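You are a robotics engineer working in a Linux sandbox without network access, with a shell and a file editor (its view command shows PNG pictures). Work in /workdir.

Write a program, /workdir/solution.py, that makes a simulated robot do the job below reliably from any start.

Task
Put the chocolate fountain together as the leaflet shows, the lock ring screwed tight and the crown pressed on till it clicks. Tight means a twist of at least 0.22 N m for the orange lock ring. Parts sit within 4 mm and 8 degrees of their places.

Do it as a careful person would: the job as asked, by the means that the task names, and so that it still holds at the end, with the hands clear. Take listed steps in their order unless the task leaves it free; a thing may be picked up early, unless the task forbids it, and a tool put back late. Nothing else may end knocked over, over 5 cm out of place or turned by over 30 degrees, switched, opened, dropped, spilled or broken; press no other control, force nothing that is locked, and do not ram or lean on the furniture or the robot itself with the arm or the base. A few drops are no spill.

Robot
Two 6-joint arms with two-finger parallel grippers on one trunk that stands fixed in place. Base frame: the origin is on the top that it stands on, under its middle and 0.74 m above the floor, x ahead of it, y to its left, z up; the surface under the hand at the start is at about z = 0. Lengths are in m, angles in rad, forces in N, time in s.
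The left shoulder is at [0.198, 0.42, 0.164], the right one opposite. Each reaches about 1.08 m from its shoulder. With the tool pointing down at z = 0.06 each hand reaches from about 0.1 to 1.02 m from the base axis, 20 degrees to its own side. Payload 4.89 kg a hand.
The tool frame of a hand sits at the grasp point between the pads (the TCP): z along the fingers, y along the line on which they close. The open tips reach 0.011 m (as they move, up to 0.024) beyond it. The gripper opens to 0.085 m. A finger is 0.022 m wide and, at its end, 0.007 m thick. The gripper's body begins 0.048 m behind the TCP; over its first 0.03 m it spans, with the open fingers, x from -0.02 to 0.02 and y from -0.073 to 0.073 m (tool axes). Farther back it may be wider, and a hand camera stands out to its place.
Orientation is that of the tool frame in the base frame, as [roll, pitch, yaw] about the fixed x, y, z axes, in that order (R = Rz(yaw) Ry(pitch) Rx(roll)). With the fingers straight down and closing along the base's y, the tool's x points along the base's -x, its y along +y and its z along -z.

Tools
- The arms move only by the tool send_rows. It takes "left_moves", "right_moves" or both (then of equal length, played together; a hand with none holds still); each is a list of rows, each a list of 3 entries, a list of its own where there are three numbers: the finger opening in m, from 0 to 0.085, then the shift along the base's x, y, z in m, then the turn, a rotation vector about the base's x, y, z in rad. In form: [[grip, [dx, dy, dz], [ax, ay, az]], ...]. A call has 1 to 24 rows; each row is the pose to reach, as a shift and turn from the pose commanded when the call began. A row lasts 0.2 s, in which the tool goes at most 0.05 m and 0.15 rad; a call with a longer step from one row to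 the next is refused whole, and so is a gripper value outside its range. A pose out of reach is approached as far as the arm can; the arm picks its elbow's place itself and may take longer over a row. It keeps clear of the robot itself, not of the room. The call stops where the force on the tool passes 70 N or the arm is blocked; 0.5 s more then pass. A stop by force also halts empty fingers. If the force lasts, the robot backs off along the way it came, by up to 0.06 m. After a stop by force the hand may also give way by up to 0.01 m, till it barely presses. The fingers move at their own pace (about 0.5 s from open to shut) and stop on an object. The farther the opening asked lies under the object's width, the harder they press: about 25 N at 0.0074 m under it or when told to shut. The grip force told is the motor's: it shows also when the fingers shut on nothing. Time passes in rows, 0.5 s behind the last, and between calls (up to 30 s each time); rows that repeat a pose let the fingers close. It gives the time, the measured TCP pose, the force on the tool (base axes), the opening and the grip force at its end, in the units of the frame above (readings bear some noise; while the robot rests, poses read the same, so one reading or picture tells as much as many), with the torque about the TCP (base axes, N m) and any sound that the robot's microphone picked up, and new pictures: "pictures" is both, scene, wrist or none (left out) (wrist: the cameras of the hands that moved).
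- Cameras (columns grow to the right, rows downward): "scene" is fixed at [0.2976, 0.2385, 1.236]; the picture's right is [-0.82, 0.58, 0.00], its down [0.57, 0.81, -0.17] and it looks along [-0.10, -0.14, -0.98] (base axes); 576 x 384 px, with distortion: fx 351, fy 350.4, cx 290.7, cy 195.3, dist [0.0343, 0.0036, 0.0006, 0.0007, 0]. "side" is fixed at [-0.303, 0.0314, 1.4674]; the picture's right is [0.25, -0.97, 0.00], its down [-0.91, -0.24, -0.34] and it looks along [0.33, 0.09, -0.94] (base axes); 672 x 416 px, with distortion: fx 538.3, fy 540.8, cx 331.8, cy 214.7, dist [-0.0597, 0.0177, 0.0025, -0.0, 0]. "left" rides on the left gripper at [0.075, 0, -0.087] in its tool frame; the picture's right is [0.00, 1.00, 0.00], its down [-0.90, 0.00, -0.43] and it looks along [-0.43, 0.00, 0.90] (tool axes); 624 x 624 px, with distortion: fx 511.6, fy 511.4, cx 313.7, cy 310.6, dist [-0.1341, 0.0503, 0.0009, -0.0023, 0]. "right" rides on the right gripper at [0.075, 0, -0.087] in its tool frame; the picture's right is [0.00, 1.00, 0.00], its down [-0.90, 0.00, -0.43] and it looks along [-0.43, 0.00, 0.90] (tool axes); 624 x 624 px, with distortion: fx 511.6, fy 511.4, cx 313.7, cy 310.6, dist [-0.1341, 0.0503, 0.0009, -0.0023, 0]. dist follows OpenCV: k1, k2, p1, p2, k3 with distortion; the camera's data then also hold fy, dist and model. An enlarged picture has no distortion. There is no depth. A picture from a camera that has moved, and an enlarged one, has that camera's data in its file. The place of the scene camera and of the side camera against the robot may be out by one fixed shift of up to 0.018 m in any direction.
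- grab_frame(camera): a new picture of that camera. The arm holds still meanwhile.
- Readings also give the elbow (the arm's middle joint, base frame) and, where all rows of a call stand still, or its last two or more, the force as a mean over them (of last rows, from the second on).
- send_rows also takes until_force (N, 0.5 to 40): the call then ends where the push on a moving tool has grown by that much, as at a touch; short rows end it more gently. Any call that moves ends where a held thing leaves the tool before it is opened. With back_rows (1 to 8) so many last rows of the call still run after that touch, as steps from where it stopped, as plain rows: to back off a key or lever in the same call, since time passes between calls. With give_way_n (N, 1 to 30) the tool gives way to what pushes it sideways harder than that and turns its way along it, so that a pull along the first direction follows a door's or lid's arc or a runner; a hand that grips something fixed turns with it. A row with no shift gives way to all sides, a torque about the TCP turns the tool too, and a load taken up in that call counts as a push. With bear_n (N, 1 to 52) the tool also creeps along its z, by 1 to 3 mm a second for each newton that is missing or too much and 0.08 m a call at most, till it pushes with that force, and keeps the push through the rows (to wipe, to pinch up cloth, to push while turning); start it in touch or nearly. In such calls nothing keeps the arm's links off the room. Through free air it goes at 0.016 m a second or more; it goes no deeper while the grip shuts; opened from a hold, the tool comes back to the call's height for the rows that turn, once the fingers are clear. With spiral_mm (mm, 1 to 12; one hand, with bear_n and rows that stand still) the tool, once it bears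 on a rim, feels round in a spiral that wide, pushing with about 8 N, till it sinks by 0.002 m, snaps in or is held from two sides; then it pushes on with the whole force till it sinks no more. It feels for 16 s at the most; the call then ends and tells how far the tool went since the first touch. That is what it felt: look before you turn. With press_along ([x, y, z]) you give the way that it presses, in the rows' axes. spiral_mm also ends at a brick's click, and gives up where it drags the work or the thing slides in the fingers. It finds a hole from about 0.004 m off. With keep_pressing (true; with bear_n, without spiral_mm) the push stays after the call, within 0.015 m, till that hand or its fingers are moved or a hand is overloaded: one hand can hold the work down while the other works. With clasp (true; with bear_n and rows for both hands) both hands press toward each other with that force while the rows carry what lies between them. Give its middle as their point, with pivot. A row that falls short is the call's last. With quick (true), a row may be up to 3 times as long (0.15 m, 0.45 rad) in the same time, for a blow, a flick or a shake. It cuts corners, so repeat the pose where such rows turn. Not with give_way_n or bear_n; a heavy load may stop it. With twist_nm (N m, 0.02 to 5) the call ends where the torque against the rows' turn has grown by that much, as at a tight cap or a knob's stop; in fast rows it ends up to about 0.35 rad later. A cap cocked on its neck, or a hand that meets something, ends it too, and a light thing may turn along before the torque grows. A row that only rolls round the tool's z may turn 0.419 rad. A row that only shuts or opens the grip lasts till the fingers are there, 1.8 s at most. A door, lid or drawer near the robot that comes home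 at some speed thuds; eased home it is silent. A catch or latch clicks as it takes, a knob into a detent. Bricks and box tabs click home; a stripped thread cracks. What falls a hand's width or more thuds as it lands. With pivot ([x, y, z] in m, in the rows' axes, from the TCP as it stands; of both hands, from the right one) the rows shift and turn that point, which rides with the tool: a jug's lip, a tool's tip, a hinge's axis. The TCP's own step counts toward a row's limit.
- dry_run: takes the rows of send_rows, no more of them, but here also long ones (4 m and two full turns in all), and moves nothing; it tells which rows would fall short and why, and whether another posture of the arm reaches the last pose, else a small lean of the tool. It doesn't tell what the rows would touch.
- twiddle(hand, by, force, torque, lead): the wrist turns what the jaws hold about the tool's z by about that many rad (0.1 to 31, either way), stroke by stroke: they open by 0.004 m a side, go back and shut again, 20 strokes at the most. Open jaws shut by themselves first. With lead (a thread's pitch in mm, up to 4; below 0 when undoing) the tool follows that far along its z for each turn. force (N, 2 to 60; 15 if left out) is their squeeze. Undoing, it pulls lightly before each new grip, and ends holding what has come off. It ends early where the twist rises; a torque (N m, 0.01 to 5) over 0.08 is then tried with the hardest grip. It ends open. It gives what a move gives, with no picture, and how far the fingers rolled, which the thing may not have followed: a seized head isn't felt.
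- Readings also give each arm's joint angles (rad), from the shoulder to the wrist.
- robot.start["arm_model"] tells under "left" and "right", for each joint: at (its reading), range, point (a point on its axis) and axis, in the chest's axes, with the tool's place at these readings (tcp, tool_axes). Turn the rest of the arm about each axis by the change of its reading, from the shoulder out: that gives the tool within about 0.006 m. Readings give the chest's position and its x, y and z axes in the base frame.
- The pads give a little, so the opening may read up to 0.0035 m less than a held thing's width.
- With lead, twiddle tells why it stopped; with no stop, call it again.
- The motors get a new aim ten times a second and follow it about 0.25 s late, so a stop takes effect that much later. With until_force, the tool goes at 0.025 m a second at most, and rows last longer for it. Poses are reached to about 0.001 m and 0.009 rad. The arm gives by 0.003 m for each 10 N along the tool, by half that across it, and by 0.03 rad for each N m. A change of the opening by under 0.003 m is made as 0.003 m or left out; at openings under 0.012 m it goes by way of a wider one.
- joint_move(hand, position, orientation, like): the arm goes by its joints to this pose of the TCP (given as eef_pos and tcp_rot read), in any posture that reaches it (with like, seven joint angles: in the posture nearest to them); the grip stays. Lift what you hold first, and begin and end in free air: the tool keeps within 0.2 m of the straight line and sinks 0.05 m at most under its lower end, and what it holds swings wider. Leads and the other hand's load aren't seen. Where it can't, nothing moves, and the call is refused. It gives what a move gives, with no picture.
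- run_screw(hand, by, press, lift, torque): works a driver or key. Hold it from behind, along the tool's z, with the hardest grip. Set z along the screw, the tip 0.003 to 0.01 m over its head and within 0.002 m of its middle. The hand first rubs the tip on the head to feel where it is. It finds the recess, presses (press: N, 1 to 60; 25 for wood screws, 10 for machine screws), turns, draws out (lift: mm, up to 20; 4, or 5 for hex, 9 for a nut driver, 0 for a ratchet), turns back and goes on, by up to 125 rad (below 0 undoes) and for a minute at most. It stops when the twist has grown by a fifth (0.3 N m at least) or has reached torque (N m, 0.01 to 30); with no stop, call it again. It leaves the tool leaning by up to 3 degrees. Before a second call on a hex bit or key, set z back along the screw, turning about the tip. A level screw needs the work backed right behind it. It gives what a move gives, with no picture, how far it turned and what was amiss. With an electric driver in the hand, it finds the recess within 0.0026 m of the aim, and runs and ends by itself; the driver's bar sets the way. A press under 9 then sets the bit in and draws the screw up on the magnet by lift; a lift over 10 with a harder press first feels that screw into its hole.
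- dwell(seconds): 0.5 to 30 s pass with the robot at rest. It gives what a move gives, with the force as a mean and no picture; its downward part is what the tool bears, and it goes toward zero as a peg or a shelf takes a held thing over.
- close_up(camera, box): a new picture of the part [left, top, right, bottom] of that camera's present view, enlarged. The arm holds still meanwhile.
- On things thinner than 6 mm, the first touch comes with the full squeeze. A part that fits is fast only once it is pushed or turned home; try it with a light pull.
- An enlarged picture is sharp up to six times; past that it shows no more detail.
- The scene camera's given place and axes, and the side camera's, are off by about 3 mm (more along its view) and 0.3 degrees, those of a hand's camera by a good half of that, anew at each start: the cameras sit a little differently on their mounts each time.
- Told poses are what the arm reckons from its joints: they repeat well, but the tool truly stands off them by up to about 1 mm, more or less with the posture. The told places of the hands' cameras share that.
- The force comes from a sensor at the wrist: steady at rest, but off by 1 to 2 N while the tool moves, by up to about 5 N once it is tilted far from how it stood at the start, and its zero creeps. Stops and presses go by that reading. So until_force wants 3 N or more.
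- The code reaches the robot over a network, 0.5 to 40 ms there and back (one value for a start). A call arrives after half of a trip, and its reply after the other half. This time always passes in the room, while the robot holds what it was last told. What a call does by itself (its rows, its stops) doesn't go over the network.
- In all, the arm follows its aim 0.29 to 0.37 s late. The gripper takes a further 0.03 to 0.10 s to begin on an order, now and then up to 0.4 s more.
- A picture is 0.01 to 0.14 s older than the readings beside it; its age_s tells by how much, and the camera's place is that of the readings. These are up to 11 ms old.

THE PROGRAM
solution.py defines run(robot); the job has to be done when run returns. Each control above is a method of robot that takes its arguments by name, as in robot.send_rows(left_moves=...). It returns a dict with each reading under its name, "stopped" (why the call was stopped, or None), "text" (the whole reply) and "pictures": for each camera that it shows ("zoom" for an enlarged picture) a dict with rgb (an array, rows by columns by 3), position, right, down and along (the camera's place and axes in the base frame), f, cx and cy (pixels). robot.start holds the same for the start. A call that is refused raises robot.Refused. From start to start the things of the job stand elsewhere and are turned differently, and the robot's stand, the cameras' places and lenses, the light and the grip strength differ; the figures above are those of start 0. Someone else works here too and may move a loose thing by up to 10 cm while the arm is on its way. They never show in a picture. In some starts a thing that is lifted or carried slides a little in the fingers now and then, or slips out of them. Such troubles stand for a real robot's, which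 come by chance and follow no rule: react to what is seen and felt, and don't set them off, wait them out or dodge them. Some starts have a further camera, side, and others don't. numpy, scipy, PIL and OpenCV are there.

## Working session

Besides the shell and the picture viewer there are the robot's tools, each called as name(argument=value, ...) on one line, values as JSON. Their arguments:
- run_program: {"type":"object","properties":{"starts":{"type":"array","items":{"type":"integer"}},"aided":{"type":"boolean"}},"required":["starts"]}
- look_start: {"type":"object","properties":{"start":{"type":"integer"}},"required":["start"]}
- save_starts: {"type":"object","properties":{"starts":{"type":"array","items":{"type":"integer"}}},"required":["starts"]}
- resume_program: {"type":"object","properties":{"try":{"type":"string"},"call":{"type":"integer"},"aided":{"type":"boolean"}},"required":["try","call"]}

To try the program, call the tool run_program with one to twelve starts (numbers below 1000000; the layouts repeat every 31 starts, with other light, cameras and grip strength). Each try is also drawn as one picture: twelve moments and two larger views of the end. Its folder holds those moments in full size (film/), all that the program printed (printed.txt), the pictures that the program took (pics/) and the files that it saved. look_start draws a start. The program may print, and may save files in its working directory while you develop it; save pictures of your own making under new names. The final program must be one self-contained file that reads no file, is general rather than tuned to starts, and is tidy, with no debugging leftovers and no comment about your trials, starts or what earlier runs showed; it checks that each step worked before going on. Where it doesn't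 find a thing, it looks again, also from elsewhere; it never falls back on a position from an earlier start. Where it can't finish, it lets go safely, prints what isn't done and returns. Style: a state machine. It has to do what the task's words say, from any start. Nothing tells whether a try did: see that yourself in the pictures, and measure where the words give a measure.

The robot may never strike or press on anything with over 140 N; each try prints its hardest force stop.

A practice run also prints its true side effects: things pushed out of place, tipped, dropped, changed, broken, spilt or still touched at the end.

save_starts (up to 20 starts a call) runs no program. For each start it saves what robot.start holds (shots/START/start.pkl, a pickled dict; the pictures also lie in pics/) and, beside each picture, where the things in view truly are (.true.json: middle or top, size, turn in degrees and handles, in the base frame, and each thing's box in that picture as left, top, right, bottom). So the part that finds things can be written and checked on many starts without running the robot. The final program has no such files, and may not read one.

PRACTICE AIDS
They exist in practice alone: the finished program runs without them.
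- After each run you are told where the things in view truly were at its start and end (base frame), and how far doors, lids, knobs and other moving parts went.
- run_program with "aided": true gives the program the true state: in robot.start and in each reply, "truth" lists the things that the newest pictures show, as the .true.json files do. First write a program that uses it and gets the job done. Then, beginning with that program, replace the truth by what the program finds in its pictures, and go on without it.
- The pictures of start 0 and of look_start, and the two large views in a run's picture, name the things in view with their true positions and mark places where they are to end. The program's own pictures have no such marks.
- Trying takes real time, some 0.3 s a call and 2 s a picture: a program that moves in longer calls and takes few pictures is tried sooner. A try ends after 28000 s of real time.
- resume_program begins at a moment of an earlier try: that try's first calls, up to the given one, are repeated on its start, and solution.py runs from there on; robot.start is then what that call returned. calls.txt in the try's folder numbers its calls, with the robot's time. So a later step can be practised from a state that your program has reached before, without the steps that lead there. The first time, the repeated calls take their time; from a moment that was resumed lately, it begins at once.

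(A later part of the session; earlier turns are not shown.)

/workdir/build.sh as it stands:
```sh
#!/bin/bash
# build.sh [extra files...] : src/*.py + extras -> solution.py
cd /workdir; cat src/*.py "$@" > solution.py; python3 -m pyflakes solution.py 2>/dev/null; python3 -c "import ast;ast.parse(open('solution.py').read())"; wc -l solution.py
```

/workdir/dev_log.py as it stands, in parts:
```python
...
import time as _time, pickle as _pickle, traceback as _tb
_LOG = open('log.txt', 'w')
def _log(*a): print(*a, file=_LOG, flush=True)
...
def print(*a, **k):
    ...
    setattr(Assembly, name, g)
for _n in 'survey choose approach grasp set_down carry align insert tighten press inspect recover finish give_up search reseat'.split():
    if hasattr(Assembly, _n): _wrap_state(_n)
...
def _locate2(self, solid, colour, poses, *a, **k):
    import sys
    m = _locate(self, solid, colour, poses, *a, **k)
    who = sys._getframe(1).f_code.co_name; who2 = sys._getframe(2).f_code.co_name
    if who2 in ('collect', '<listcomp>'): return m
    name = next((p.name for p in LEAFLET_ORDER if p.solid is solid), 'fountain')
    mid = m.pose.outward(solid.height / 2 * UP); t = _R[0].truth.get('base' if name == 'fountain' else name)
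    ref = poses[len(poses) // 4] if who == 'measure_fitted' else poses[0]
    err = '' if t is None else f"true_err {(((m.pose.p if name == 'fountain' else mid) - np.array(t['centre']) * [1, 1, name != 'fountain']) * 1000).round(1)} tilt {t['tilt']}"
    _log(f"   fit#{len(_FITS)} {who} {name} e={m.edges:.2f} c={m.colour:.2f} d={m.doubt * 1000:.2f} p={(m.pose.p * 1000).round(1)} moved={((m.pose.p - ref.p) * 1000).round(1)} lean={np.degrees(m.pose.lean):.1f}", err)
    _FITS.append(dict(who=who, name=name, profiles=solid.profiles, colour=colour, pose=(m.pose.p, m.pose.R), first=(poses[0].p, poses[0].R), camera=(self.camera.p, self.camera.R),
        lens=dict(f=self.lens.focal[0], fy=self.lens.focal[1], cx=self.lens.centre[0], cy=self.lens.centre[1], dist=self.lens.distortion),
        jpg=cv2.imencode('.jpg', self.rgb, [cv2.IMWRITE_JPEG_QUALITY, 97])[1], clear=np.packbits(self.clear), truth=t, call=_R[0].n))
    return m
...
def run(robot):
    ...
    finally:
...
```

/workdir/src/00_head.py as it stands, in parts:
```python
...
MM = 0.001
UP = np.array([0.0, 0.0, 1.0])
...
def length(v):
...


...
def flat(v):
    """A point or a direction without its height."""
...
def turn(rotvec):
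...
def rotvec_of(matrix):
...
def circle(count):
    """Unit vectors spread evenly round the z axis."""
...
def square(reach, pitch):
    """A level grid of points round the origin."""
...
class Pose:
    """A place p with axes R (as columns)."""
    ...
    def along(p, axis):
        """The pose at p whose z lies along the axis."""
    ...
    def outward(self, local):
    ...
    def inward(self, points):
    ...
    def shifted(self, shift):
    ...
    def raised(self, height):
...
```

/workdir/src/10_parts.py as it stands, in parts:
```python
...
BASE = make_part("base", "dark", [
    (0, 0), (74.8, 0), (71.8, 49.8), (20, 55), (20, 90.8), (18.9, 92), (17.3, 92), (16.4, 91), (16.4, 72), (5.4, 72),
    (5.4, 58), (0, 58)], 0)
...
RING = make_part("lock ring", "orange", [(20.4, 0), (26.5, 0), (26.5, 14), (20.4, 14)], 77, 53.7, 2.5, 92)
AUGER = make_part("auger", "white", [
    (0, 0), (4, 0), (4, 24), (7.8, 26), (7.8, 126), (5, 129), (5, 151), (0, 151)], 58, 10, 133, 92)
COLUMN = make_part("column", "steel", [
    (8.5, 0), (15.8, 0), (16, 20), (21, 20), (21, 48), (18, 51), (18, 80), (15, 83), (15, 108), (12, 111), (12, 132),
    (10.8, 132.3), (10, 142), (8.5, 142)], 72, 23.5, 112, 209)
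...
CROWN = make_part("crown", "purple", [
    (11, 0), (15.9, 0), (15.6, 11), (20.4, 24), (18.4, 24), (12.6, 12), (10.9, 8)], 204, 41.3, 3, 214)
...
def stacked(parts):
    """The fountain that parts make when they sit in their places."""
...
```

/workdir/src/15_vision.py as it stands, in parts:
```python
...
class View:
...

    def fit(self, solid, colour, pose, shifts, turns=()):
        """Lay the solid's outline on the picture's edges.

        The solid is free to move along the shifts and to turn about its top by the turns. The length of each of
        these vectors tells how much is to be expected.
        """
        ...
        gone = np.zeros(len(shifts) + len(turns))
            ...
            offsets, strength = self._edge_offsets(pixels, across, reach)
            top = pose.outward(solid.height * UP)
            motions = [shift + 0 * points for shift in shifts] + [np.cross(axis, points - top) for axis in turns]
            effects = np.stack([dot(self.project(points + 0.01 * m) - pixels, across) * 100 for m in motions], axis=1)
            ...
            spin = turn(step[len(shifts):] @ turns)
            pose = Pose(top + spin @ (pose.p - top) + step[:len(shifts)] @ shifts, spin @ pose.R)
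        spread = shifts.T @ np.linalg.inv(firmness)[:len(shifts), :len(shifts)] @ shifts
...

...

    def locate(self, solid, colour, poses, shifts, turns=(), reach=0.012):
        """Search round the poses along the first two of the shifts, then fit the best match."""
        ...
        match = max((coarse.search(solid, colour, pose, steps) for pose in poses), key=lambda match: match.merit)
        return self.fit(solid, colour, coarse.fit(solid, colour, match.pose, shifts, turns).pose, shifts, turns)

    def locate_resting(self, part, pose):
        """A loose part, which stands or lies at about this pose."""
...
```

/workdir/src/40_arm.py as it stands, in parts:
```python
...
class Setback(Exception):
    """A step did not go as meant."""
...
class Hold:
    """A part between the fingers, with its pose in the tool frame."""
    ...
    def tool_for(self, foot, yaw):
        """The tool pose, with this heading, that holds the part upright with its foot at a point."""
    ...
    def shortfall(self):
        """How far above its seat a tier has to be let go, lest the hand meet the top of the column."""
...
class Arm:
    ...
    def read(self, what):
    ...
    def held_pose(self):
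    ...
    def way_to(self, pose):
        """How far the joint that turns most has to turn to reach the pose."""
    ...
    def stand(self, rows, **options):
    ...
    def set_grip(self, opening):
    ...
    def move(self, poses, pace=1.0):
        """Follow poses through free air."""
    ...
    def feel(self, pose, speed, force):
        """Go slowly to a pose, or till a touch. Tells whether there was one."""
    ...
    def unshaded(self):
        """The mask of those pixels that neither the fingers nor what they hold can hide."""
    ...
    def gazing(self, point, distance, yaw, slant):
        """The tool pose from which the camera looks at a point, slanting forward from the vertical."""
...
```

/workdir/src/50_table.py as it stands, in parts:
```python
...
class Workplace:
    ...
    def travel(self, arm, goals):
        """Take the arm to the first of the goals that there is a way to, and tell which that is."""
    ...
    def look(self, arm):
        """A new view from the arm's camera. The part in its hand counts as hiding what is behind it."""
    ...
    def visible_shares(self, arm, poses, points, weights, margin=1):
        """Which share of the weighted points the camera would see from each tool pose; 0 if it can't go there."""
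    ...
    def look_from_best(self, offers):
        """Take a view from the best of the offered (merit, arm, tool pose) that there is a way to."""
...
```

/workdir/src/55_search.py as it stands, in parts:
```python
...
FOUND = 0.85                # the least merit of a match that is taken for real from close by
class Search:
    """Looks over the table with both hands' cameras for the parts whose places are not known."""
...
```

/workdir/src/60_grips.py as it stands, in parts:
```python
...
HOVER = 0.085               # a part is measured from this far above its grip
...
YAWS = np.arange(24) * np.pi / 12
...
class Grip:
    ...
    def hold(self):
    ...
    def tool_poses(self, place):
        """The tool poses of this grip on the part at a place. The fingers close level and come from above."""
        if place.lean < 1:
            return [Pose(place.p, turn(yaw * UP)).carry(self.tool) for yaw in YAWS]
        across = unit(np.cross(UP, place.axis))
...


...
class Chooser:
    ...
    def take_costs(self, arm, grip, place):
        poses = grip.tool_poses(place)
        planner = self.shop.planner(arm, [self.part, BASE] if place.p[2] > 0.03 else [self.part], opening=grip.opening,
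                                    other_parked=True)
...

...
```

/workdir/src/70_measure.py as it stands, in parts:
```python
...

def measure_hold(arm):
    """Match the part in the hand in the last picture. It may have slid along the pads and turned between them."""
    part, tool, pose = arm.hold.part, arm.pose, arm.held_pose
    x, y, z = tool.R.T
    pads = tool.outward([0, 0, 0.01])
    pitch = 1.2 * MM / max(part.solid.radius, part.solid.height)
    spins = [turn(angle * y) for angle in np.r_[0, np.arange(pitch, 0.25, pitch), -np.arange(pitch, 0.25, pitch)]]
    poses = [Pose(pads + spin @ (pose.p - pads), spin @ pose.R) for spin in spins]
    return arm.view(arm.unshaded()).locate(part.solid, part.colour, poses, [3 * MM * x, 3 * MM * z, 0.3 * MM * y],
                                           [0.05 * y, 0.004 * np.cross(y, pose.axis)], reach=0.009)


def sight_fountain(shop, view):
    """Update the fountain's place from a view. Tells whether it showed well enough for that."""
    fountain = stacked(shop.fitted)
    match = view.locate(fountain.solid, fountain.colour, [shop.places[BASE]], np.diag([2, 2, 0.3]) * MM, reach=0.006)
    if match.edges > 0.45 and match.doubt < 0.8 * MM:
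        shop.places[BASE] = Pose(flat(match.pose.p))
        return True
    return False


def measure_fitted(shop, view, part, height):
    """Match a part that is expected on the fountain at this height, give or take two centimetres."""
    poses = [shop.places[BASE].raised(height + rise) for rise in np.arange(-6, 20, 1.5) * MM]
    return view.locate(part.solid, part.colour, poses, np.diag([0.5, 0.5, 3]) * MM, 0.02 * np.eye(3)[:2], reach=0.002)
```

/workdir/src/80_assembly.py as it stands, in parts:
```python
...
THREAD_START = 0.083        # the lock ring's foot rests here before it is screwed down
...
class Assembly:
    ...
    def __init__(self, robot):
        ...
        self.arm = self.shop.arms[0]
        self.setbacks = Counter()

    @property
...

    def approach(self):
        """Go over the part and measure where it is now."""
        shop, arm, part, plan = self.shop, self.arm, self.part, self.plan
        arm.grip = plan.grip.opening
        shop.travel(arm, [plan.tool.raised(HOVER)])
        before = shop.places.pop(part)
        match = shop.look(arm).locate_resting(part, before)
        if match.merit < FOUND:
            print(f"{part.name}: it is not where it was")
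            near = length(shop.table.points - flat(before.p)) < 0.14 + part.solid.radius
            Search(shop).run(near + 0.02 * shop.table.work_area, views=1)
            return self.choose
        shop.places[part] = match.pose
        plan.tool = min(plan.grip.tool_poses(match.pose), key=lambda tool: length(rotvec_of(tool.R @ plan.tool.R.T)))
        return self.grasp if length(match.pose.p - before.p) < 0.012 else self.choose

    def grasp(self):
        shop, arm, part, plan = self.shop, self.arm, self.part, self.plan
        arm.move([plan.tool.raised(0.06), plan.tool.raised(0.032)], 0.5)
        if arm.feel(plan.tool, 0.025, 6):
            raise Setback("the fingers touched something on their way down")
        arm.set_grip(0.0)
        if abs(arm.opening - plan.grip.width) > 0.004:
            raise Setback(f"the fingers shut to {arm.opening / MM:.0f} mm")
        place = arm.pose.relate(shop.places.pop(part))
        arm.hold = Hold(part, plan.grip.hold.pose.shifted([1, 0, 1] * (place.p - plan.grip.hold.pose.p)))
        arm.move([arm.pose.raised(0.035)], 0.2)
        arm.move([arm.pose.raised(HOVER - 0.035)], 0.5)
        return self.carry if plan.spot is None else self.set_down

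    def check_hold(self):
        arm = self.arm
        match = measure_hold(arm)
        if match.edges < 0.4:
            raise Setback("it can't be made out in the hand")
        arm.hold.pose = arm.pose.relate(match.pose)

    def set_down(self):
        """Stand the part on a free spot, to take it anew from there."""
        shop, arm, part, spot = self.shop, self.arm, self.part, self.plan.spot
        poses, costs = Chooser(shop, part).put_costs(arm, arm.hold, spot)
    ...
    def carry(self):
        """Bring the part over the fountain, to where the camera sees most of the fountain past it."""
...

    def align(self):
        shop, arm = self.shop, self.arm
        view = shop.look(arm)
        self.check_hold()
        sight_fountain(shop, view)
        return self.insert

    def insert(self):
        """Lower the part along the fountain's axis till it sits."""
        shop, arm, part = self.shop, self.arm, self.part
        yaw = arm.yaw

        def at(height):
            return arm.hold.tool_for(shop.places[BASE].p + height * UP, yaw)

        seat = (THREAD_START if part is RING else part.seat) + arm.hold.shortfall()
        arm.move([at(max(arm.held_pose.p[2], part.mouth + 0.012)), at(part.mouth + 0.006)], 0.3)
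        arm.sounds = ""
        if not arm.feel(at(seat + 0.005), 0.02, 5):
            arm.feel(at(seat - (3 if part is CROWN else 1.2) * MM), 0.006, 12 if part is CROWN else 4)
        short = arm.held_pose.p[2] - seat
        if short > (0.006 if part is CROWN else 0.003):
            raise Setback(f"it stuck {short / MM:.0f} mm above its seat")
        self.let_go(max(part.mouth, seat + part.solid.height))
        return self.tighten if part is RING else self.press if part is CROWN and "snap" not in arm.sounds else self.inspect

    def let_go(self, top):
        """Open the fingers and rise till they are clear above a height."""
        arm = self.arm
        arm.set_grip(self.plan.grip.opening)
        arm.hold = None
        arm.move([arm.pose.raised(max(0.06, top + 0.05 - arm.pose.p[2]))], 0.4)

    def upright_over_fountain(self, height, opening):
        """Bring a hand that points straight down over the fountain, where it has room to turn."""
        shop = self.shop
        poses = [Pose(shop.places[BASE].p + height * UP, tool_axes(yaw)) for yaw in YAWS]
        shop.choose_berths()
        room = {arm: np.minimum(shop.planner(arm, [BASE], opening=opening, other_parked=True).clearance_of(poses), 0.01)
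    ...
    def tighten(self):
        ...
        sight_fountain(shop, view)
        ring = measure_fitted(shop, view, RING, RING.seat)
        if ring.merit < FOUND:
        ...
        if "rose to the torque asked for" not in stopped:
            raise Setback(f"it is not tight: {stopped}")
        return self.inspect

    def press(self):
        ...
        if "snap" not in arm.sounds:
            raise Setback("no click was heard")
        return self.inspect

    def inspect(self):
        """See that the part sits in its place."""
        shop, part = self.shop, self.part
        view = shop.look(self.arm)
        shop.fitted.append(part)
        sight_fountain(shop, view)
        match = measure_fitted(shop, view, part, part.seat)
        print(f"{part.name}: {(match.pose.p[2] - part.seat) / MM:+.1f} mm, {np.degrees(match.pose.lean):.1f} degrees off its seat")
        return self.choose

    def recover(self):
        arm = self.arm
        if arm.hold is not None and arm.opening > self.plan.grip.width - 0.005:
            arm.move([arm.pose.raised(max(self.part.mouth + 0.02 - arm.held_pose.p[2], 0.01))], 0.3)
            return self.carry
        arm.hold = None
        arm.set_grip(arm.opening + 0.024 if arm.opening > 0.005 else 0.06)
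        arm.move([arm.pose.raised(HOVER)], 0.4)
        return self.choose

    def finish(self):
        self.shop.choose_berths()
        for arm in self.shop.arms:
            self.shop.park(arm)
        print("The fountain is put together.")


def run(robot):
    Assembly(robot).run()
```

```bash
cd /workdir && python3 - <<'E'
def sub(f,a,b,cnt=1):
    s=open(f).read(); assert s.count(a)>=1,(f,a); open(f,'w').write(s.replace(a,b) if cnt==0 else s.replace(a,b,cnt))
V='src/15_vision.py'
sub(V,'''    def fit(self, solid, colour, pose, shifts, turns=()):''','''    def fit(self, solid, colour, pose, shifts, turns=(), pivot=0.0):''')
sub(V,'''        The solid is free to move along the shifts and to turn about its top by the turns. The length of each of
        these vectors tells how much is to be expected.''','''        The solid is free to move along the shifts, and to turn by the turns about the point of its axis at the
        height pivot. The length of each of these vectors tells how much is to be expected.''')
sub(V,'top = pose.outward(solid.height * UP)','hinge = pose.outward(pivot * UP)')
sub(V,'np.cross(axis, points - top)','np.cross(axis, points - hinge)')
sub(V,'Pose(top + spin @ (pose.p - top) +','Pose(hinge + spin @ (pose.p - hinge) +')
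sub(V,'def locate(self, solid, colour, poses, shifts, turns=(), reach=0.012):','def locate(self, solid, colour, poses, shifts, turns=(), pivot=0.0, reach=0.012):')
sub(V,'''        return self.fit(solid, colour, coarse.fit(solid, colour, match.pose, shifts, turns).pose, shifts, turns)''','''        for view in (coarse, self):
            match = view.fit(solid, colour, match.pose, shifts, turns, pivot)
        return match''')
sub('src/60_grips.py','''            return [Pose(place.p, turn(yaw * UP)).carry(self.tool) for yaw in YAWS]''','''            foot = place.p + self.tool.p[2] * (place.axis - UP)
            return [Pose(foot, turn(yaw * UP)).carry(self.tool) for yaw in YAWS]''')
s=open('src/70_measure.py').read()
a=s.index('def measure_hold')
s=s[:a]+'''def measure_hold(arm):
    """Match the part in the hand in the last picture. It may have slid along the pads and turned between them."""
    part, pose, view = arm.hold.part, arm.held_pose, arm.view(arm.unshaded())
    x, y, z = arm.pose.R.T
    pads = arm.pose.outward([0, 0, 0.01])
    shifts, turns = np.array([x, z, 0.15 * y]) * MM, np.array([0.015 * y, 0.003 * np.cross(y, pose.axis)])
    pivot = pose.inward(pads)[2]
    unmoved = view.locate(part.solid, part.colour, [pose], 0.4 * shifts, 0.4 * turns, pivot, reach=0.7 * MM)
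    angles = np.arange(0, 0.3, 1.2 * MM / max(part.solid.radius, part.solid.height))
    spins = [turn(angle * y) for angle in np.r_[angles, -angles[1:]]]
    poses = [Pose(pads + spin @ (pose.p - pads), spin @ pose.R) for spin in spins]
    moved = view.locate(part.solid, part.colour, poses, 3 * shifts, 3 * turns, pivot, reach=0.01)
    return moved if moved.edges > unmoved.edges + 0.06 else unmoved


def sight_fountain(shop, view, reach=0.006):
    """Update the fountain's place from a view. Tells whether it showed well enough for that."""
    fountain = stacked(shop.fitted)
    match = view.locate(fountain.solid, fountain.colour, [shop.places[BASE]], np.diag([2, 2, 0.3]) * MM, reach=reach)
    if match.edges > 0.45 and match.doubt < 0.8 * MM:
        shop.places[BASE] = Pose(flat(match.pose.p))
        return True
    return False


def measure_fitted(shop, view, part):
    """Match a part that is expected on the fountain: in its seat, leaning there, or hanging somewhere above it."""
    seat = shop.places[BASE].raised(part.seat)
    poses = [seat.raised(rise) for rise in np.arange(0, part.mouth - part.seat + 0.004, 1.5 * MM)]
    if part is AUGER:
        poses += [Pose.along(seat.p, UP + slope) for slope in square(0.07, 0.01) if length(slope) < 0.07]
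    return view.locate(part.solid, part.colour, poses, np.diag([0.4, 0.4, 2]) * MM, 0.015 * np.eye(3)[:2], reach=1.5 * MM)


def side_views(shop, arm, part):
    """Slanting views of the part's seat, from up to three sides in turn."""
    middle = shop.places[BASE].p + (part.seat + 0.6 * part.solid.height) * UP
    points = np.vstack([middle + part.solid.radius * circle(8) + rise * part.solid.height * UP for rise in (-0.4, 0.4)])
    poses = [arm.gazing(middle, distance, yaw, slant) for yaw in YAWS for distance, slant in ((0.26, 0.8), (0.28, 0.55))]
    merits = shop.visible_shares(arm, poses, points, np.ones(len(points)))
    merits = np.where(merits > 0.5, merits + [0.5 * pose.axis[2] - 0.15 * arm.way_to(pose) for pose in poses], -np.inf)
    for _ in range(3):
        yield shop.look_from_best([(merit, arm, pose) for merit, pose in zip(merits, poses) if merit > -np.inf])
        merits -= [length(pose.p - arm.pose.p) < 0.1 for pose in poses]
'''
open('src/70_measure.py','w').write(s)

A='src/80_assembly.py'
s=open(A).read()
a=s.index('    def approach(self)'); b=s.index('    def check_hold')
s=s[:a]+'''    def approach(self):
        """Go over the part and measure where it is now."""
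        shop, arm, plan = self.shop, self.arm, self.plan
        arm.grip = plan.grip.opening
        shop.travel(arm, [plan.tool.raised(HOVER)])
        return self.reach if self.measure_part() < 0.012 else self.choose

    def measure_part(self):
        """Look at the part below the hand and aim the grip anew. Tells how far it is from where it was."""
        shop, part, plan = self.shop, self.part, self.plan
        before = shop.places.pop(part)
        self.last_seen = before.p
        view = shop.look(self.arm)
        match = measure_fitted(shop, view, part) if before.p[2] > ON_FOUNTAIN else view.locate_resting(part, before)
        if match.merit < FOUND:
            raise Setback("it is not where it was")
        shop.places[part] = match.pose
        aim = plan.tool
        plan.tool = min(plan.grip.tool_poses(match.pose), key=lambda tool: length(rotvec_of(tool.R @ aim.R.T)))
        return length(plan.tool.p - aim.p)

    def reach(self):
        """Lower the open fingers round the part, and see that it is still there."""
        arm, plan = self.arm, self.plan
        arm.move([plan.tool.raised(0.06), plan.tool.raised(0.032)], 0.5)
        if arm.feel(plan.tool, 0.025, 5):
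            raise Setback("the fingers touched something on their way down")
        if self.measure_part() > 0.004:
            raise Setback("it has moved")
        return self.grasp

    def grasp(self):
        shop, arm, part, plan = self.shop, self.arm, self.part, self.plan
        arm.set_grip(0.0)
        if abs(arm.opening - plan.grip.width) > 0.004:
            raise Setback(f"the fingers shut to {arm.opening / MM:.0f} mm")
        place = shop.places.pop(part)
        meant = plan.grip.hold.pose
        arm.hold = Hold(part, meant.shifted([1, 0, 1] * (arm.pose.inward(plan.tool.outward(meant.p)) - meant.p)))
        rise = max(HOVER, part.mouth + 0.02 - place.p[2]) if place.p[2] > ON_FOUNTAIN else HOVER
        above = arm.pose.raised(rise)
        arm.move([arm.pose.raised(0.035)], 0.2)
        arm.move([above], 0.5)
        return self.carry if plan.spot is None else self.set_down

'''+s[b:]
a=s.index('    def align(self)'); b=s.index('    def let_go')
s=s[:a]+'''    def align(self):
        """Measure both the part in the hand and the fountain in one picture, so that its errors cancel."""
        shop, arm = self.shop, self.arm
        view = shop.look(arm)
        self.check_hold()
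        sight_fountain(shop, view)
        return self.insert

    def insert(self):
        """Lower the part along the fountain's axis till it sits."""
        shop, arm, part = self.shop, self.arm, self.part
        yaw, axis = arm.yaw, shop.places[BASE].p
        seat = (THREAD_START if part is RING else part.seat) + arm.hold.shortfall()
        entry = axis + self.auger_lean * (part is COLUMN)

        def at(height, over):
            return arm.hold.tool_for(over + height * UP, yaw)

        arm.move([at(max(arm.held_pose.p[2], part.mouth + 0.012), entry), at(part.mouth + 0.006, entry)], 0.3)
        arm.sounds = ""
        way = [at(part.mouth - 0.012, entry), at(part.mouth - 0.04, axis)] if part is COLUMN else []
        stuck = any(arm.feel(pose, 0.02, 5) for pose in way + [at(seat + 0.005, axis)])
        if stuck and self.jams[part]:
            arm.stand(3, bear_n=8, spiral_mm=3, press_along=[0, 0, -1])
            axis = flat(arm.held_pose.p)
            stuck = arm.held_pose.p[2] > seat + 0.006 and arm.feel(at(seat + 0.005, axis), 0.02, 5)
        if not stuck:
            arm.feel(at(seat - (3 if part is CROWN else 1.2) * MM, axis), 0.006, 12 if part is CROWN else 4)
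        short = arm.held_pose.p[2] - seat
        if short > (0.006 if part is CROWN else 0.003):
            self.jams[part] += 1
            raise Setback(f"it stuck {short / MM:.0f} mm above its seat")
        self.secured = part is CROWN and "snap" in arm.sounds
        self.last_seen = arm.held_pose.p
        self.let_go(max(part.mouth, seat + part.solid.height))
        return self.inspect

'''+s[b:]
sub_=lambda a,b: s.replace(a,b) if a in s else 1/0
s=sub_('ring = measure_fitted(shop, view, RING, RING.seat)','ring = measure_fitted(shop, view, RING)')
s=sub_('''            raise Setback(f"it is not tight: {stopped}")
''','''            raise Setback(f"it is not tight: {stopped}")
        self.secured = True
''')
s=sub_('''            raise Setback("no click was heard")
''','''            raise Setback("no click was heard")
        self.secured = True
''')
a=s.index('    def inspect(self)'); b=s.index('    def finish')
s=s[:a]+'''    def inspect(self):
        """See from the side whether the part sits in its place."""
        shop, part = self.shop, self.part
        seat = THREAD_START if part is RING and not self.secured else part.seat
        astray = None
        for view in side_views(shop, self.arm, part):
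            match = measure_fitted(shop, view, part)
            if match.merit < FOUND:
                continue
            rise = match.pose.p[2] - seat
            if part is RING and not self.secured and rise < 0.003:
                return self.tighten
            if part is CROWN and not self.secured:
                return self.press
            if abs(rise) < 0.003 and match.pose.lean < 0.1:
                print(f"{part.name}: fitted, {rise / MM:+.1f} mm and {np.degrees(match.pose.lean):.1f} degrees off its seat")
                if part is AUGER:
                    self.auger_lean = flat(match.pose.axis) * part.solid.height
                shop.fitted.append(part)
                self.secured, self.last_seen = False, None
                return self.choose
            astray = match.pose
        if astray is None:
            print(f"{part.name}: it is not on the fountain")
            return self.search
        shop.places[part] = astray
        raise Setback("it does not sit in its place")

    def search(self):
        """Look for a part that is missing, first round where it was last."""
        table = self.shop.table
        near = length(table.points - flat(self.last_seen)) < 0.14 + self.part.solid.radius
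        Search(self.shop).run(near + 0.02 * table.work_area, views=1)
        return self.choose

    def recover(self):
        """Get the hand clear after a setback, and pick the job up again."""
        shop, arm, part = self.shop, self.arm, self.part
        if arm.hold is not None and arm.opening > self.plan.grip.width - 0.005:
            arm.move([arm.pose.raised(max(part.mouth + 0.02 - arm.held_pose.p[2], 0.01))], 0.3)
            return self.carry if self.plan.spot is None else self.set_down
        if arm.hold is not None:
            self.last_seen, arm.hold = arm.held_pose.p, None
        if self.plan is not None:
            arm.set_grip(max(arm.grip, self.plan.grip.opening))
        if arm.pose.p[2] < 0.3:
            arm.move([arm.pose.raised(HOVER)], 0.4)
        if part in shop.places or self.last_seen is None:
            return self.choose
        return self.inspect if length(flat(self.last_seen - shop.places[BASE].p)) < 0.07 else self.search

'''+s[b:]
s=sub_('''        self.setbacks = Counter()
''','''        self.setbacks, self.jams = Counter(), Counter()
        self.last_seen = None               # where the part whose turn it is was seen or held last
        self.secured = False                # whether that part has been screwed tight or has clicked
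        self.auger_lean = np.zeros(3)       # how far the top of the fitted auger stands off the axis
''')
open(A,'w').write(s)
sub('src/60_grips.py','place.p[2] > 0.03','place.p[2] > ON_FOUNTAIN')
sub('src/60_grips.py','YAWS =','ON_FOUNTAIN = 0.03          # a part whose foot is higher than this is not on the table\nYAWS =')
sub('dev_log.py',"'survey choose approach grasp","'survey choose approach reach grasp")
sub('dev_log.py',"ref = poses[len(poses) // 4] if who == 'measure_fitted' else poses[0]","ref = poses[0]")
sub('dev_log.py',"_LOG = open","np.set_printoptions(suppress=True)\n_LOG = open")
E
./build.sh dev_log.py
```

```text
1857 solution.py
```

run_program(starts=[18,29,21,1,10,26], aided=true)

```text
start 18: the program ran to its end; ended at 553 s after 218 calls; force stops 0; side effects: none; picture: runs/018_start18/film.png
truly, at the start (base frame, m): fountain base middle [0.332, 0.053, 0.046], turned -79.0 degrees; fountain basin middle [0.478, 0.297, 0.016], turned 135.0 degrees; white auger middle [0.483, -0.272, 0.082], turned -79.0 degrees; fountain column middle [0.543, -0.385, 0.019], turned -153.0 degrees; large tier middle [0.327, -0.142, 0.018], turned -101.0 degrees; medium tier middle [0.503, -0.473, 0.017], turned 123.0 degrees; small tier middle [0.118, -0.236, 0.015], turned 81.0 degrees; orange lock ring middle [0.155, 0.089, 0.007], turned 62.0 degrees; purple crown middle [0.148, 0.263, 0.012], turned 150.0 degrees; leaflet middle [0.671, -0.137, 0.133], turned -85.0 degrees; milk pan middle [0.68, -0.61, 0.049], turned -90.0 degrees; drying block middle [0.476, -0.236, 0.015], turned -79.0 degrees
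truly, at the end (base frame, m): fountain base middle [0.332, 0.054, 0.046], turned -87.0 degrees; fountain basin middle [0.332, 0.054, 0.071], turned 84.0 degrees; white auger middle [0.332, 0.054, 0.134], turned -64.0 degrees; fountain column middle [0.332, 0.054, 0.143], turned 18.0 degrees; large tier middle [0.332, 0.054, 0.121], turned -85.0 degrees; medium tier middle [0.332, 0.054, 0.154], turned -167.0 degrees; small tier middle [0.332, 0.054, 0.184], turned 80.0 degrees; orange lock ring middle [0.332, 0.054, 0.084], turned 59.0 degrees; purple crown middle [0.332, 0.054, 0.216], turned 136.0 degrees
basin: fitted, +0.3 mm and 0.1 degrees off its seat
lock ring: fitted, -0.9 mm and 0.7 degrees off its seat
auger: fitted, +0.0 mm and 1.9 degrees off its seat
column: the right arm was stopped: stopped in row 7 (right hand): the held thing left the tool; the commanded pose is now the measured one
column: fitted, -1.0 mm and 0.1 degrees off its seat
large tier: fitted, +1.6 mm and 0.9 degrees off its seat
medium tier: fitted, -0.3 mm and 0.1 degrees off its seat
small tier: fitted, +0.9 mm and 0.5 degrees off its seat
crown: fitted, -0.2 mm and 0.1 degrees off its seat
The fountain is put together.

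start 29: the program ran to its end; ended at 597 s after 227 calls; force stops 0; side effects: none; picture: runs/018_start29/film.png
truly, at the start (base frame, m): fountain base middle [0.074, 0.172, 0.046], turned 99.0 degrees; fountain basin middle [0.33, 0.457, 0.016], turned 70.0 degrees; white auger middle [0.41, -0.114, 0.082], turned -76.0 degrees; fountain column middle [0.344, 0.062, 0.071], turned 128.0 degrees; large tier middle [0.176, -0.054, 0.018], turned 50.0 degrees; medium tier middle [0.362, -0.259, 0.017], turned 176.0 degrees; small tier middle [0.185, -0.296, 0.015], turned -132.0 degrees; orange lock ring middle [0.149, 0.511, 0.007], turned -171.0 degrees; purple crown middle [0.453, 0.25, 0.012], turned 168.0 degrees; leaflet middle [0.647, 0.204, 0.133], turned -94.0 degrees; milk pan middle [0.63, -0.41, 0.049], turned -90.0 degrees; drying block middle [0.401, -0.079, 0.015], turned -76.0 degrees
truly, at the end (base frame, m): fountain base middle [0.074, 0.173, 0.046], turned 90.0 degrees; fountain basin middle [0.075, 0.173, 0.071], turned -2.0 degrees; white auger middle [0.074, 0.173, 0.134], turned -92.0 degrees; fountain column middle [0.074, 0.172, 0.143], turned 113.0 degrees; large tier middle [0.074, 0.172, 0.121], turned 50.0 degrees; medium tier middle [0.074, 0.172, 0.154], turned 176.0 degrees; small tier middle [0.074, 0.172, 0.184], turned 139.0 degrees; orange lock ring middle [0.074, 0.173, 0.084], turned 115.0 degrees; purple crown middle [0.074, 0.172, 0.216], turned 93.0 degrees; drying block middle [0.401, -0.079, 0.015], turned -76.0 degrees; leaflet middle [0.647, 0.204, 0.133], turned -94.0 degrees; milk pan middle [0.63, -0.41, 0.049], turned -90.0 degrees
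basin: the fingers touched something on their way down
basin: it is not where it was
basin: fitted, +0.8 mm and 0.2 degrees off its seat
lock ring: fitted, -1.7 mm and 0.7 degrees off its seat
auger: it stuck 3 mm above its seat
auger: it stuck 3 mm above its seat
auger: fitted, +0.4 mm and 4.1 degrees off its seat
column: it has moved
column: it has moved
column: fitted, -0.4 mm and 0.2 degrees off its seat
large tier: fitted, +2.4 mm and 0.4 degrees off its seat
medium tier: fitted, +0.5 mm and 0.9 degrees off its seat
small tier: fitted, +0.8 mm and 0.2 degrees off its seat
crown: fitted, +0.0 mm and 0.2 degrees off its seat
The fountain is put together.

start 21: the program ran to its end; ended at 568 s after 216 calls; force stops 0; side effects: none; picture: runs/018_start21/film.png
truly, at the start (base frame, m): fountain base middle [0.452, 0.116, 0.046], turned -98.0 degrees; fountain basin middle [0.23, 0.246, 0.016], turned 117.0 degrees; white auger middle [0.458, -0.139, 0.082], turned -101.0 degrees; fountain column middle [0.471, -0.072, 0.077], turned -101.0 degrees; large tier middle [0.265, 0.009, 0.018], turned -88.0 degrees; medium tier middle [0.366, -0.3, 0.017], turned -48.0 degrees; small tier middle [0.215, -0.22, 0.015], turned 85.0 degrees; orange lock ring middle [0.369, 0.482, 0.007], turned -155.0 degrees; purple crown middle [0.498, 0.261, 0.012], turned -22.0 degrees; leaflet middle [0.709, 0.127, 0.133], turned -92.0 degrees; milk pan middle [0.68, -0.41, 0.049], turned -90.0 degrees; drying block middle [0.465, -0.104, 0.015], turned -101.0 degrees
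truly, at the end (base frame, m): fountain base middle [0.451, 0.116, 0.046], turned -105.0 degrees; fountain basin middle [0.451, 0.116, 0.071], turned 96.0 degrees; white auger middle [0.451, 0.116, 0.134], turned -72.0 degrees; fountain column middle [0.451, 0.116, 0.143], turned -86.0 degrees; large tier middle [0.451, 0.116, 0.121], turned -57.0 degrees; medium tier middle [0.451, 0.116, 0.154], turned -3.0 degrees; small tier middle [0.451, 0.116, 0.184], turned 100.0 degrees; orange lock ring middle [0.451, 0.116, 0.084], turned 131.0 degrees; purple crown middle [0.451, 0.116, 0.216], turned -37.0 degrees
basin: fitted, +0.0 mm and 0.1 degrees off its seat
lock ring: fitted, -0.2 mm and 0.5 degrees off its seat
auger: fitted, -1.0 mm and 5.2 degrees off its seat
column: it is not where it was
column: it is not where it was
column: fitted, +0.5 mm and 0.1 degrees off its seat
large tier: fitted, +1.8 mm and 0.6 degrees off its seat
medium tier: fitted, +1.2 mm and 0.3 degrees off its seat
small tier: fitted, +1.2 mm and 0.5 degrees off its seat
crown: fitted, +0.4 mm and 0.1 degrees off its seat
The fountain is put together.

start 1: the program ran to its end; ended at 534 s after 204 calls; force stops 0; side effects: none; picture: runs/018_start1/film.png
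truly, at the start (base frame, m): fountain base middle [0.238, 0.095, 0.046], turned 60.0 degrees; fountain basin middle [0.344, 0.343, 0.016], turned 153.0 degrees; white auger middle [0.479, -0.062, 0.082], turned -86.0 degrees; fountain column middle [0.259, -0.238, 0.071], turned 139.0 degrees; large tier middle [0.213, -0.122, 0.018], turned -91.0 degrees; medium tier middle [0.365, -0.346, 0.017], turned 174.0 degrees; small tier middle [0.062, -0.275, 0.015], turned -16.0 degrees; orange lock ring middle [0.198, 0.55, 0.007], turned 44.0 degrees; purple crown middle [0.078, 0.235, 0.012], turned 20.0 degrees; milk pan middle [0.63, -0.46, 0.049], turned -90.0 degrees; leaflet middle [0.643, 0.143, 0.133], turned -95.0 degrees; drying block middle [0.476, -0.026, 0.015], turned -86.0 degrees
truly, at the end (base frame, m): fountain base middle [0.237, 0.097, 0.046], turned 52.0 degrees; fountain basin middle [0.236, 0.097, 0.071], turned 86.0 degrees; white auger middle [0.236, 0.097, 0.134], turned -86.0 degrees; fountain column middle [0.236, 0.097, 0.143], turned -176.0 degrees; large tier middle [0.236, 0.097, 0.121], turned -106.0 degrees; medium tier middle [0.236, 0.097, 0.154], turned -111.0 degrees; small tier middle [0.236, 0.097, 0.184], turned -43.0 degrees; orange lock ring middle [0.237, 0.097, 0.084], turned -94.0 degrees; purple crown middle [0.236, 0.097, 0.216], turned 19.0 degrees
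basin: fitted, -0.2 mm and 0.0 degrees off its seat
lock ring: fitted, -0.2 mm and 0.6 degrees off its seat
auger: fitted, +0.6 mm and 0.4 degrees off its seat
column: it has moved
column: it stuck 6 mm above its seat
column: fitted, +0.5 mm and 0.3 degrees off its seat
large tier: fitted, +1.8 mm and 0.8 degrees off its seat
medium tier: fitted, -0.2 mm and 0.5 degrees off its seat
small tier: fitted, +0.3 mm and 0.8 degrees off its seat
crown: fitted, -0.2 mm and 0.3 degrees off its seat
The fountain is put together.

start 10: the program ran to its end; ended at 498 s after 187 calls; force stops 0; side effects: none; picture: runs/018_start10/film.png
truly, at the start (base frame, m): fountain base middle [0.234, 0.23, 0.046], turned 83.0 degrees; fountain basin middle [0.403, 0.582, 0.016], turned -167.0 degrees; white auger middle [0.413, -0.029, 0.082], turned -114.0 degrees; fountain column middle [0.307, 0.387, 0.071], turned -100.0 degrees; large tier middle [0.282, 0.02, 0.018], turned 3.0 degrees; medium tier middle [0.411, -0.186, 0.017], turned -129.0 degrees; small tier middle [0.22, -0.211, 0.015], turned -159.0 degrees; orange lock ring middle [0.231, 0.608, 0.007], turned 116.0 degrees; purple crown middle [0.426, 0.266, 0.012], turned -32.0 degrees; drying block middle [0.427, 0.004, 0.015], turned -114.0 degrees; leaflet middle [0.629, 0.126, 0.133], turned -87.0 degrees; milk pan middle [0.68, -0.31, 0.049], turned -90.0 degrees
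truly, at the end (base frame, m): fountain base middle [0.233, 0.23, 0.046], turned 78.0 degrees; fountain basin middle [0.233, 0.23, 0.071], turned 128.0 degrees; white auger middle [0.233, 0.23, 0.134], turned -84.0 degrees; fountain column middle [0.233, 0.23, 0.143], turned -146.0 degrees; large tier middle [0.233, 0.231, 0.121], turned 19.0 degrees; medium tier middle [0.233, 0.231, 0.154], turned -99.0 degrees; small tier middle [0.233, 0.231, 0.184], turned -114.0 degrees; orange lock ring middle [0.233, 0.23, 0.084], turned 15.0 degrees; purple crown middle [0.233, 0.23, 0.216], turned -46.0 degrees; leaflet middle [0.629, 0.126, 0.133], turned -87.0 degrees
basin: fitted, +0.3 mm and 0.1 degrees off its seat
lock ring: fitted, +0.2 mm and 0.4 degrees off its seat
auger: fitted, -0.5 mm and 4.2 degrees off its seat
column: fitted, +0.4 mm and 0.2 degrees off its seat
large tier: fitted, +1.8 mm and 0.9 degrees off its seat
medium tier: fitted, +0.0 mm and 0.3 degrees off its seat
small tier: fitted, +1.2 mm and 0.2 degrees off its seat
crown: fitted, +0.5 mm and 0.5 degrees off its seat
The fountain is put together.

start 26: the program ran to its end; ended at 348 s after 53 calls; force stops 0; side effects: none; picture: runs/018_start26/film.png
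truly, at the start (base frame, m): fountain base middle [0.232, 0.149, 0.046], turned -97.0 degrees; fountain basin middle [0.313, 0.461, 0.016], turned 92.0 degrees; white auger middle [0.351, -0.087, 0.082], turned -94.0 degrees; fountain column middle [0.391, 0.257, 0.071], turned -60.0 degrees; large tier middle [0.173, -0.024, 0.018], turned 179.0 degrees; medium tier middle [0.389, -0.234, 0.017], turned -32.0 degrees; small tier middle [0.219, -0.228, 0.015], turned 175.0 degrees; orange lock ring middle [0.11, 0.294, 0.007], turned -132.0 degrees; purple crown middle [0.481, 0.019, 0.012], turned 166.0 degrees; leaflet middle [0.652, 0.153, 0.133], turned -86.0 degrees; milk pan middle [0.63, -0.36, 0.049], turned -90.0 degrees; drying block middle [0.353, -0.051, 0.015], turned -94.0 degrees
truly, at the end (base frame, m): fountain base middle [0.232, 0.149, 0.046], turned -97.0 degrees; fountain basin middle [0.232, 0.149, 0.071], turned 16.0 degrees; white auger middle [0.351, -0.087, 0.082], turned -94.0 degrees; fountain column middle [0.391, 0.257, 0.071], turned -60.0 degrees; large tier middle [0.173, -0.024, 0.018], turned 179.0 degrees; medium tier middle [0.389, -0.234, 0.017], turned -32.0 degrees; small tier middle [0.219, -0.228, 0.015], turned 175.0 degrees; orange lock ring middle [0.182, 0.3, 0.007], turned -130.0 degrees; purple crown middle [0.481, 0.019, 0.012], turned 166.0 degrees
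basin: fitted, -0.1 mm and 0.1 degrees off its seat
lock ring: it is not where it was
lock ring: no arm can bring the lock ring to the fountain
lock ring: no arm can bring the lock ring to the fountain
lock ring: no arm can bring the lock ring to the fountain
lock ring: no arm can bring the lock ring to the fountain
lock ring: no arm can bring the lock ring to the fountain
lock ring: no arm can bring the lock ring to the fountain
lock ring: no arm can bring the lock ring to the fountain
lock ring: no arm can bring the lock ring to the fountain
```

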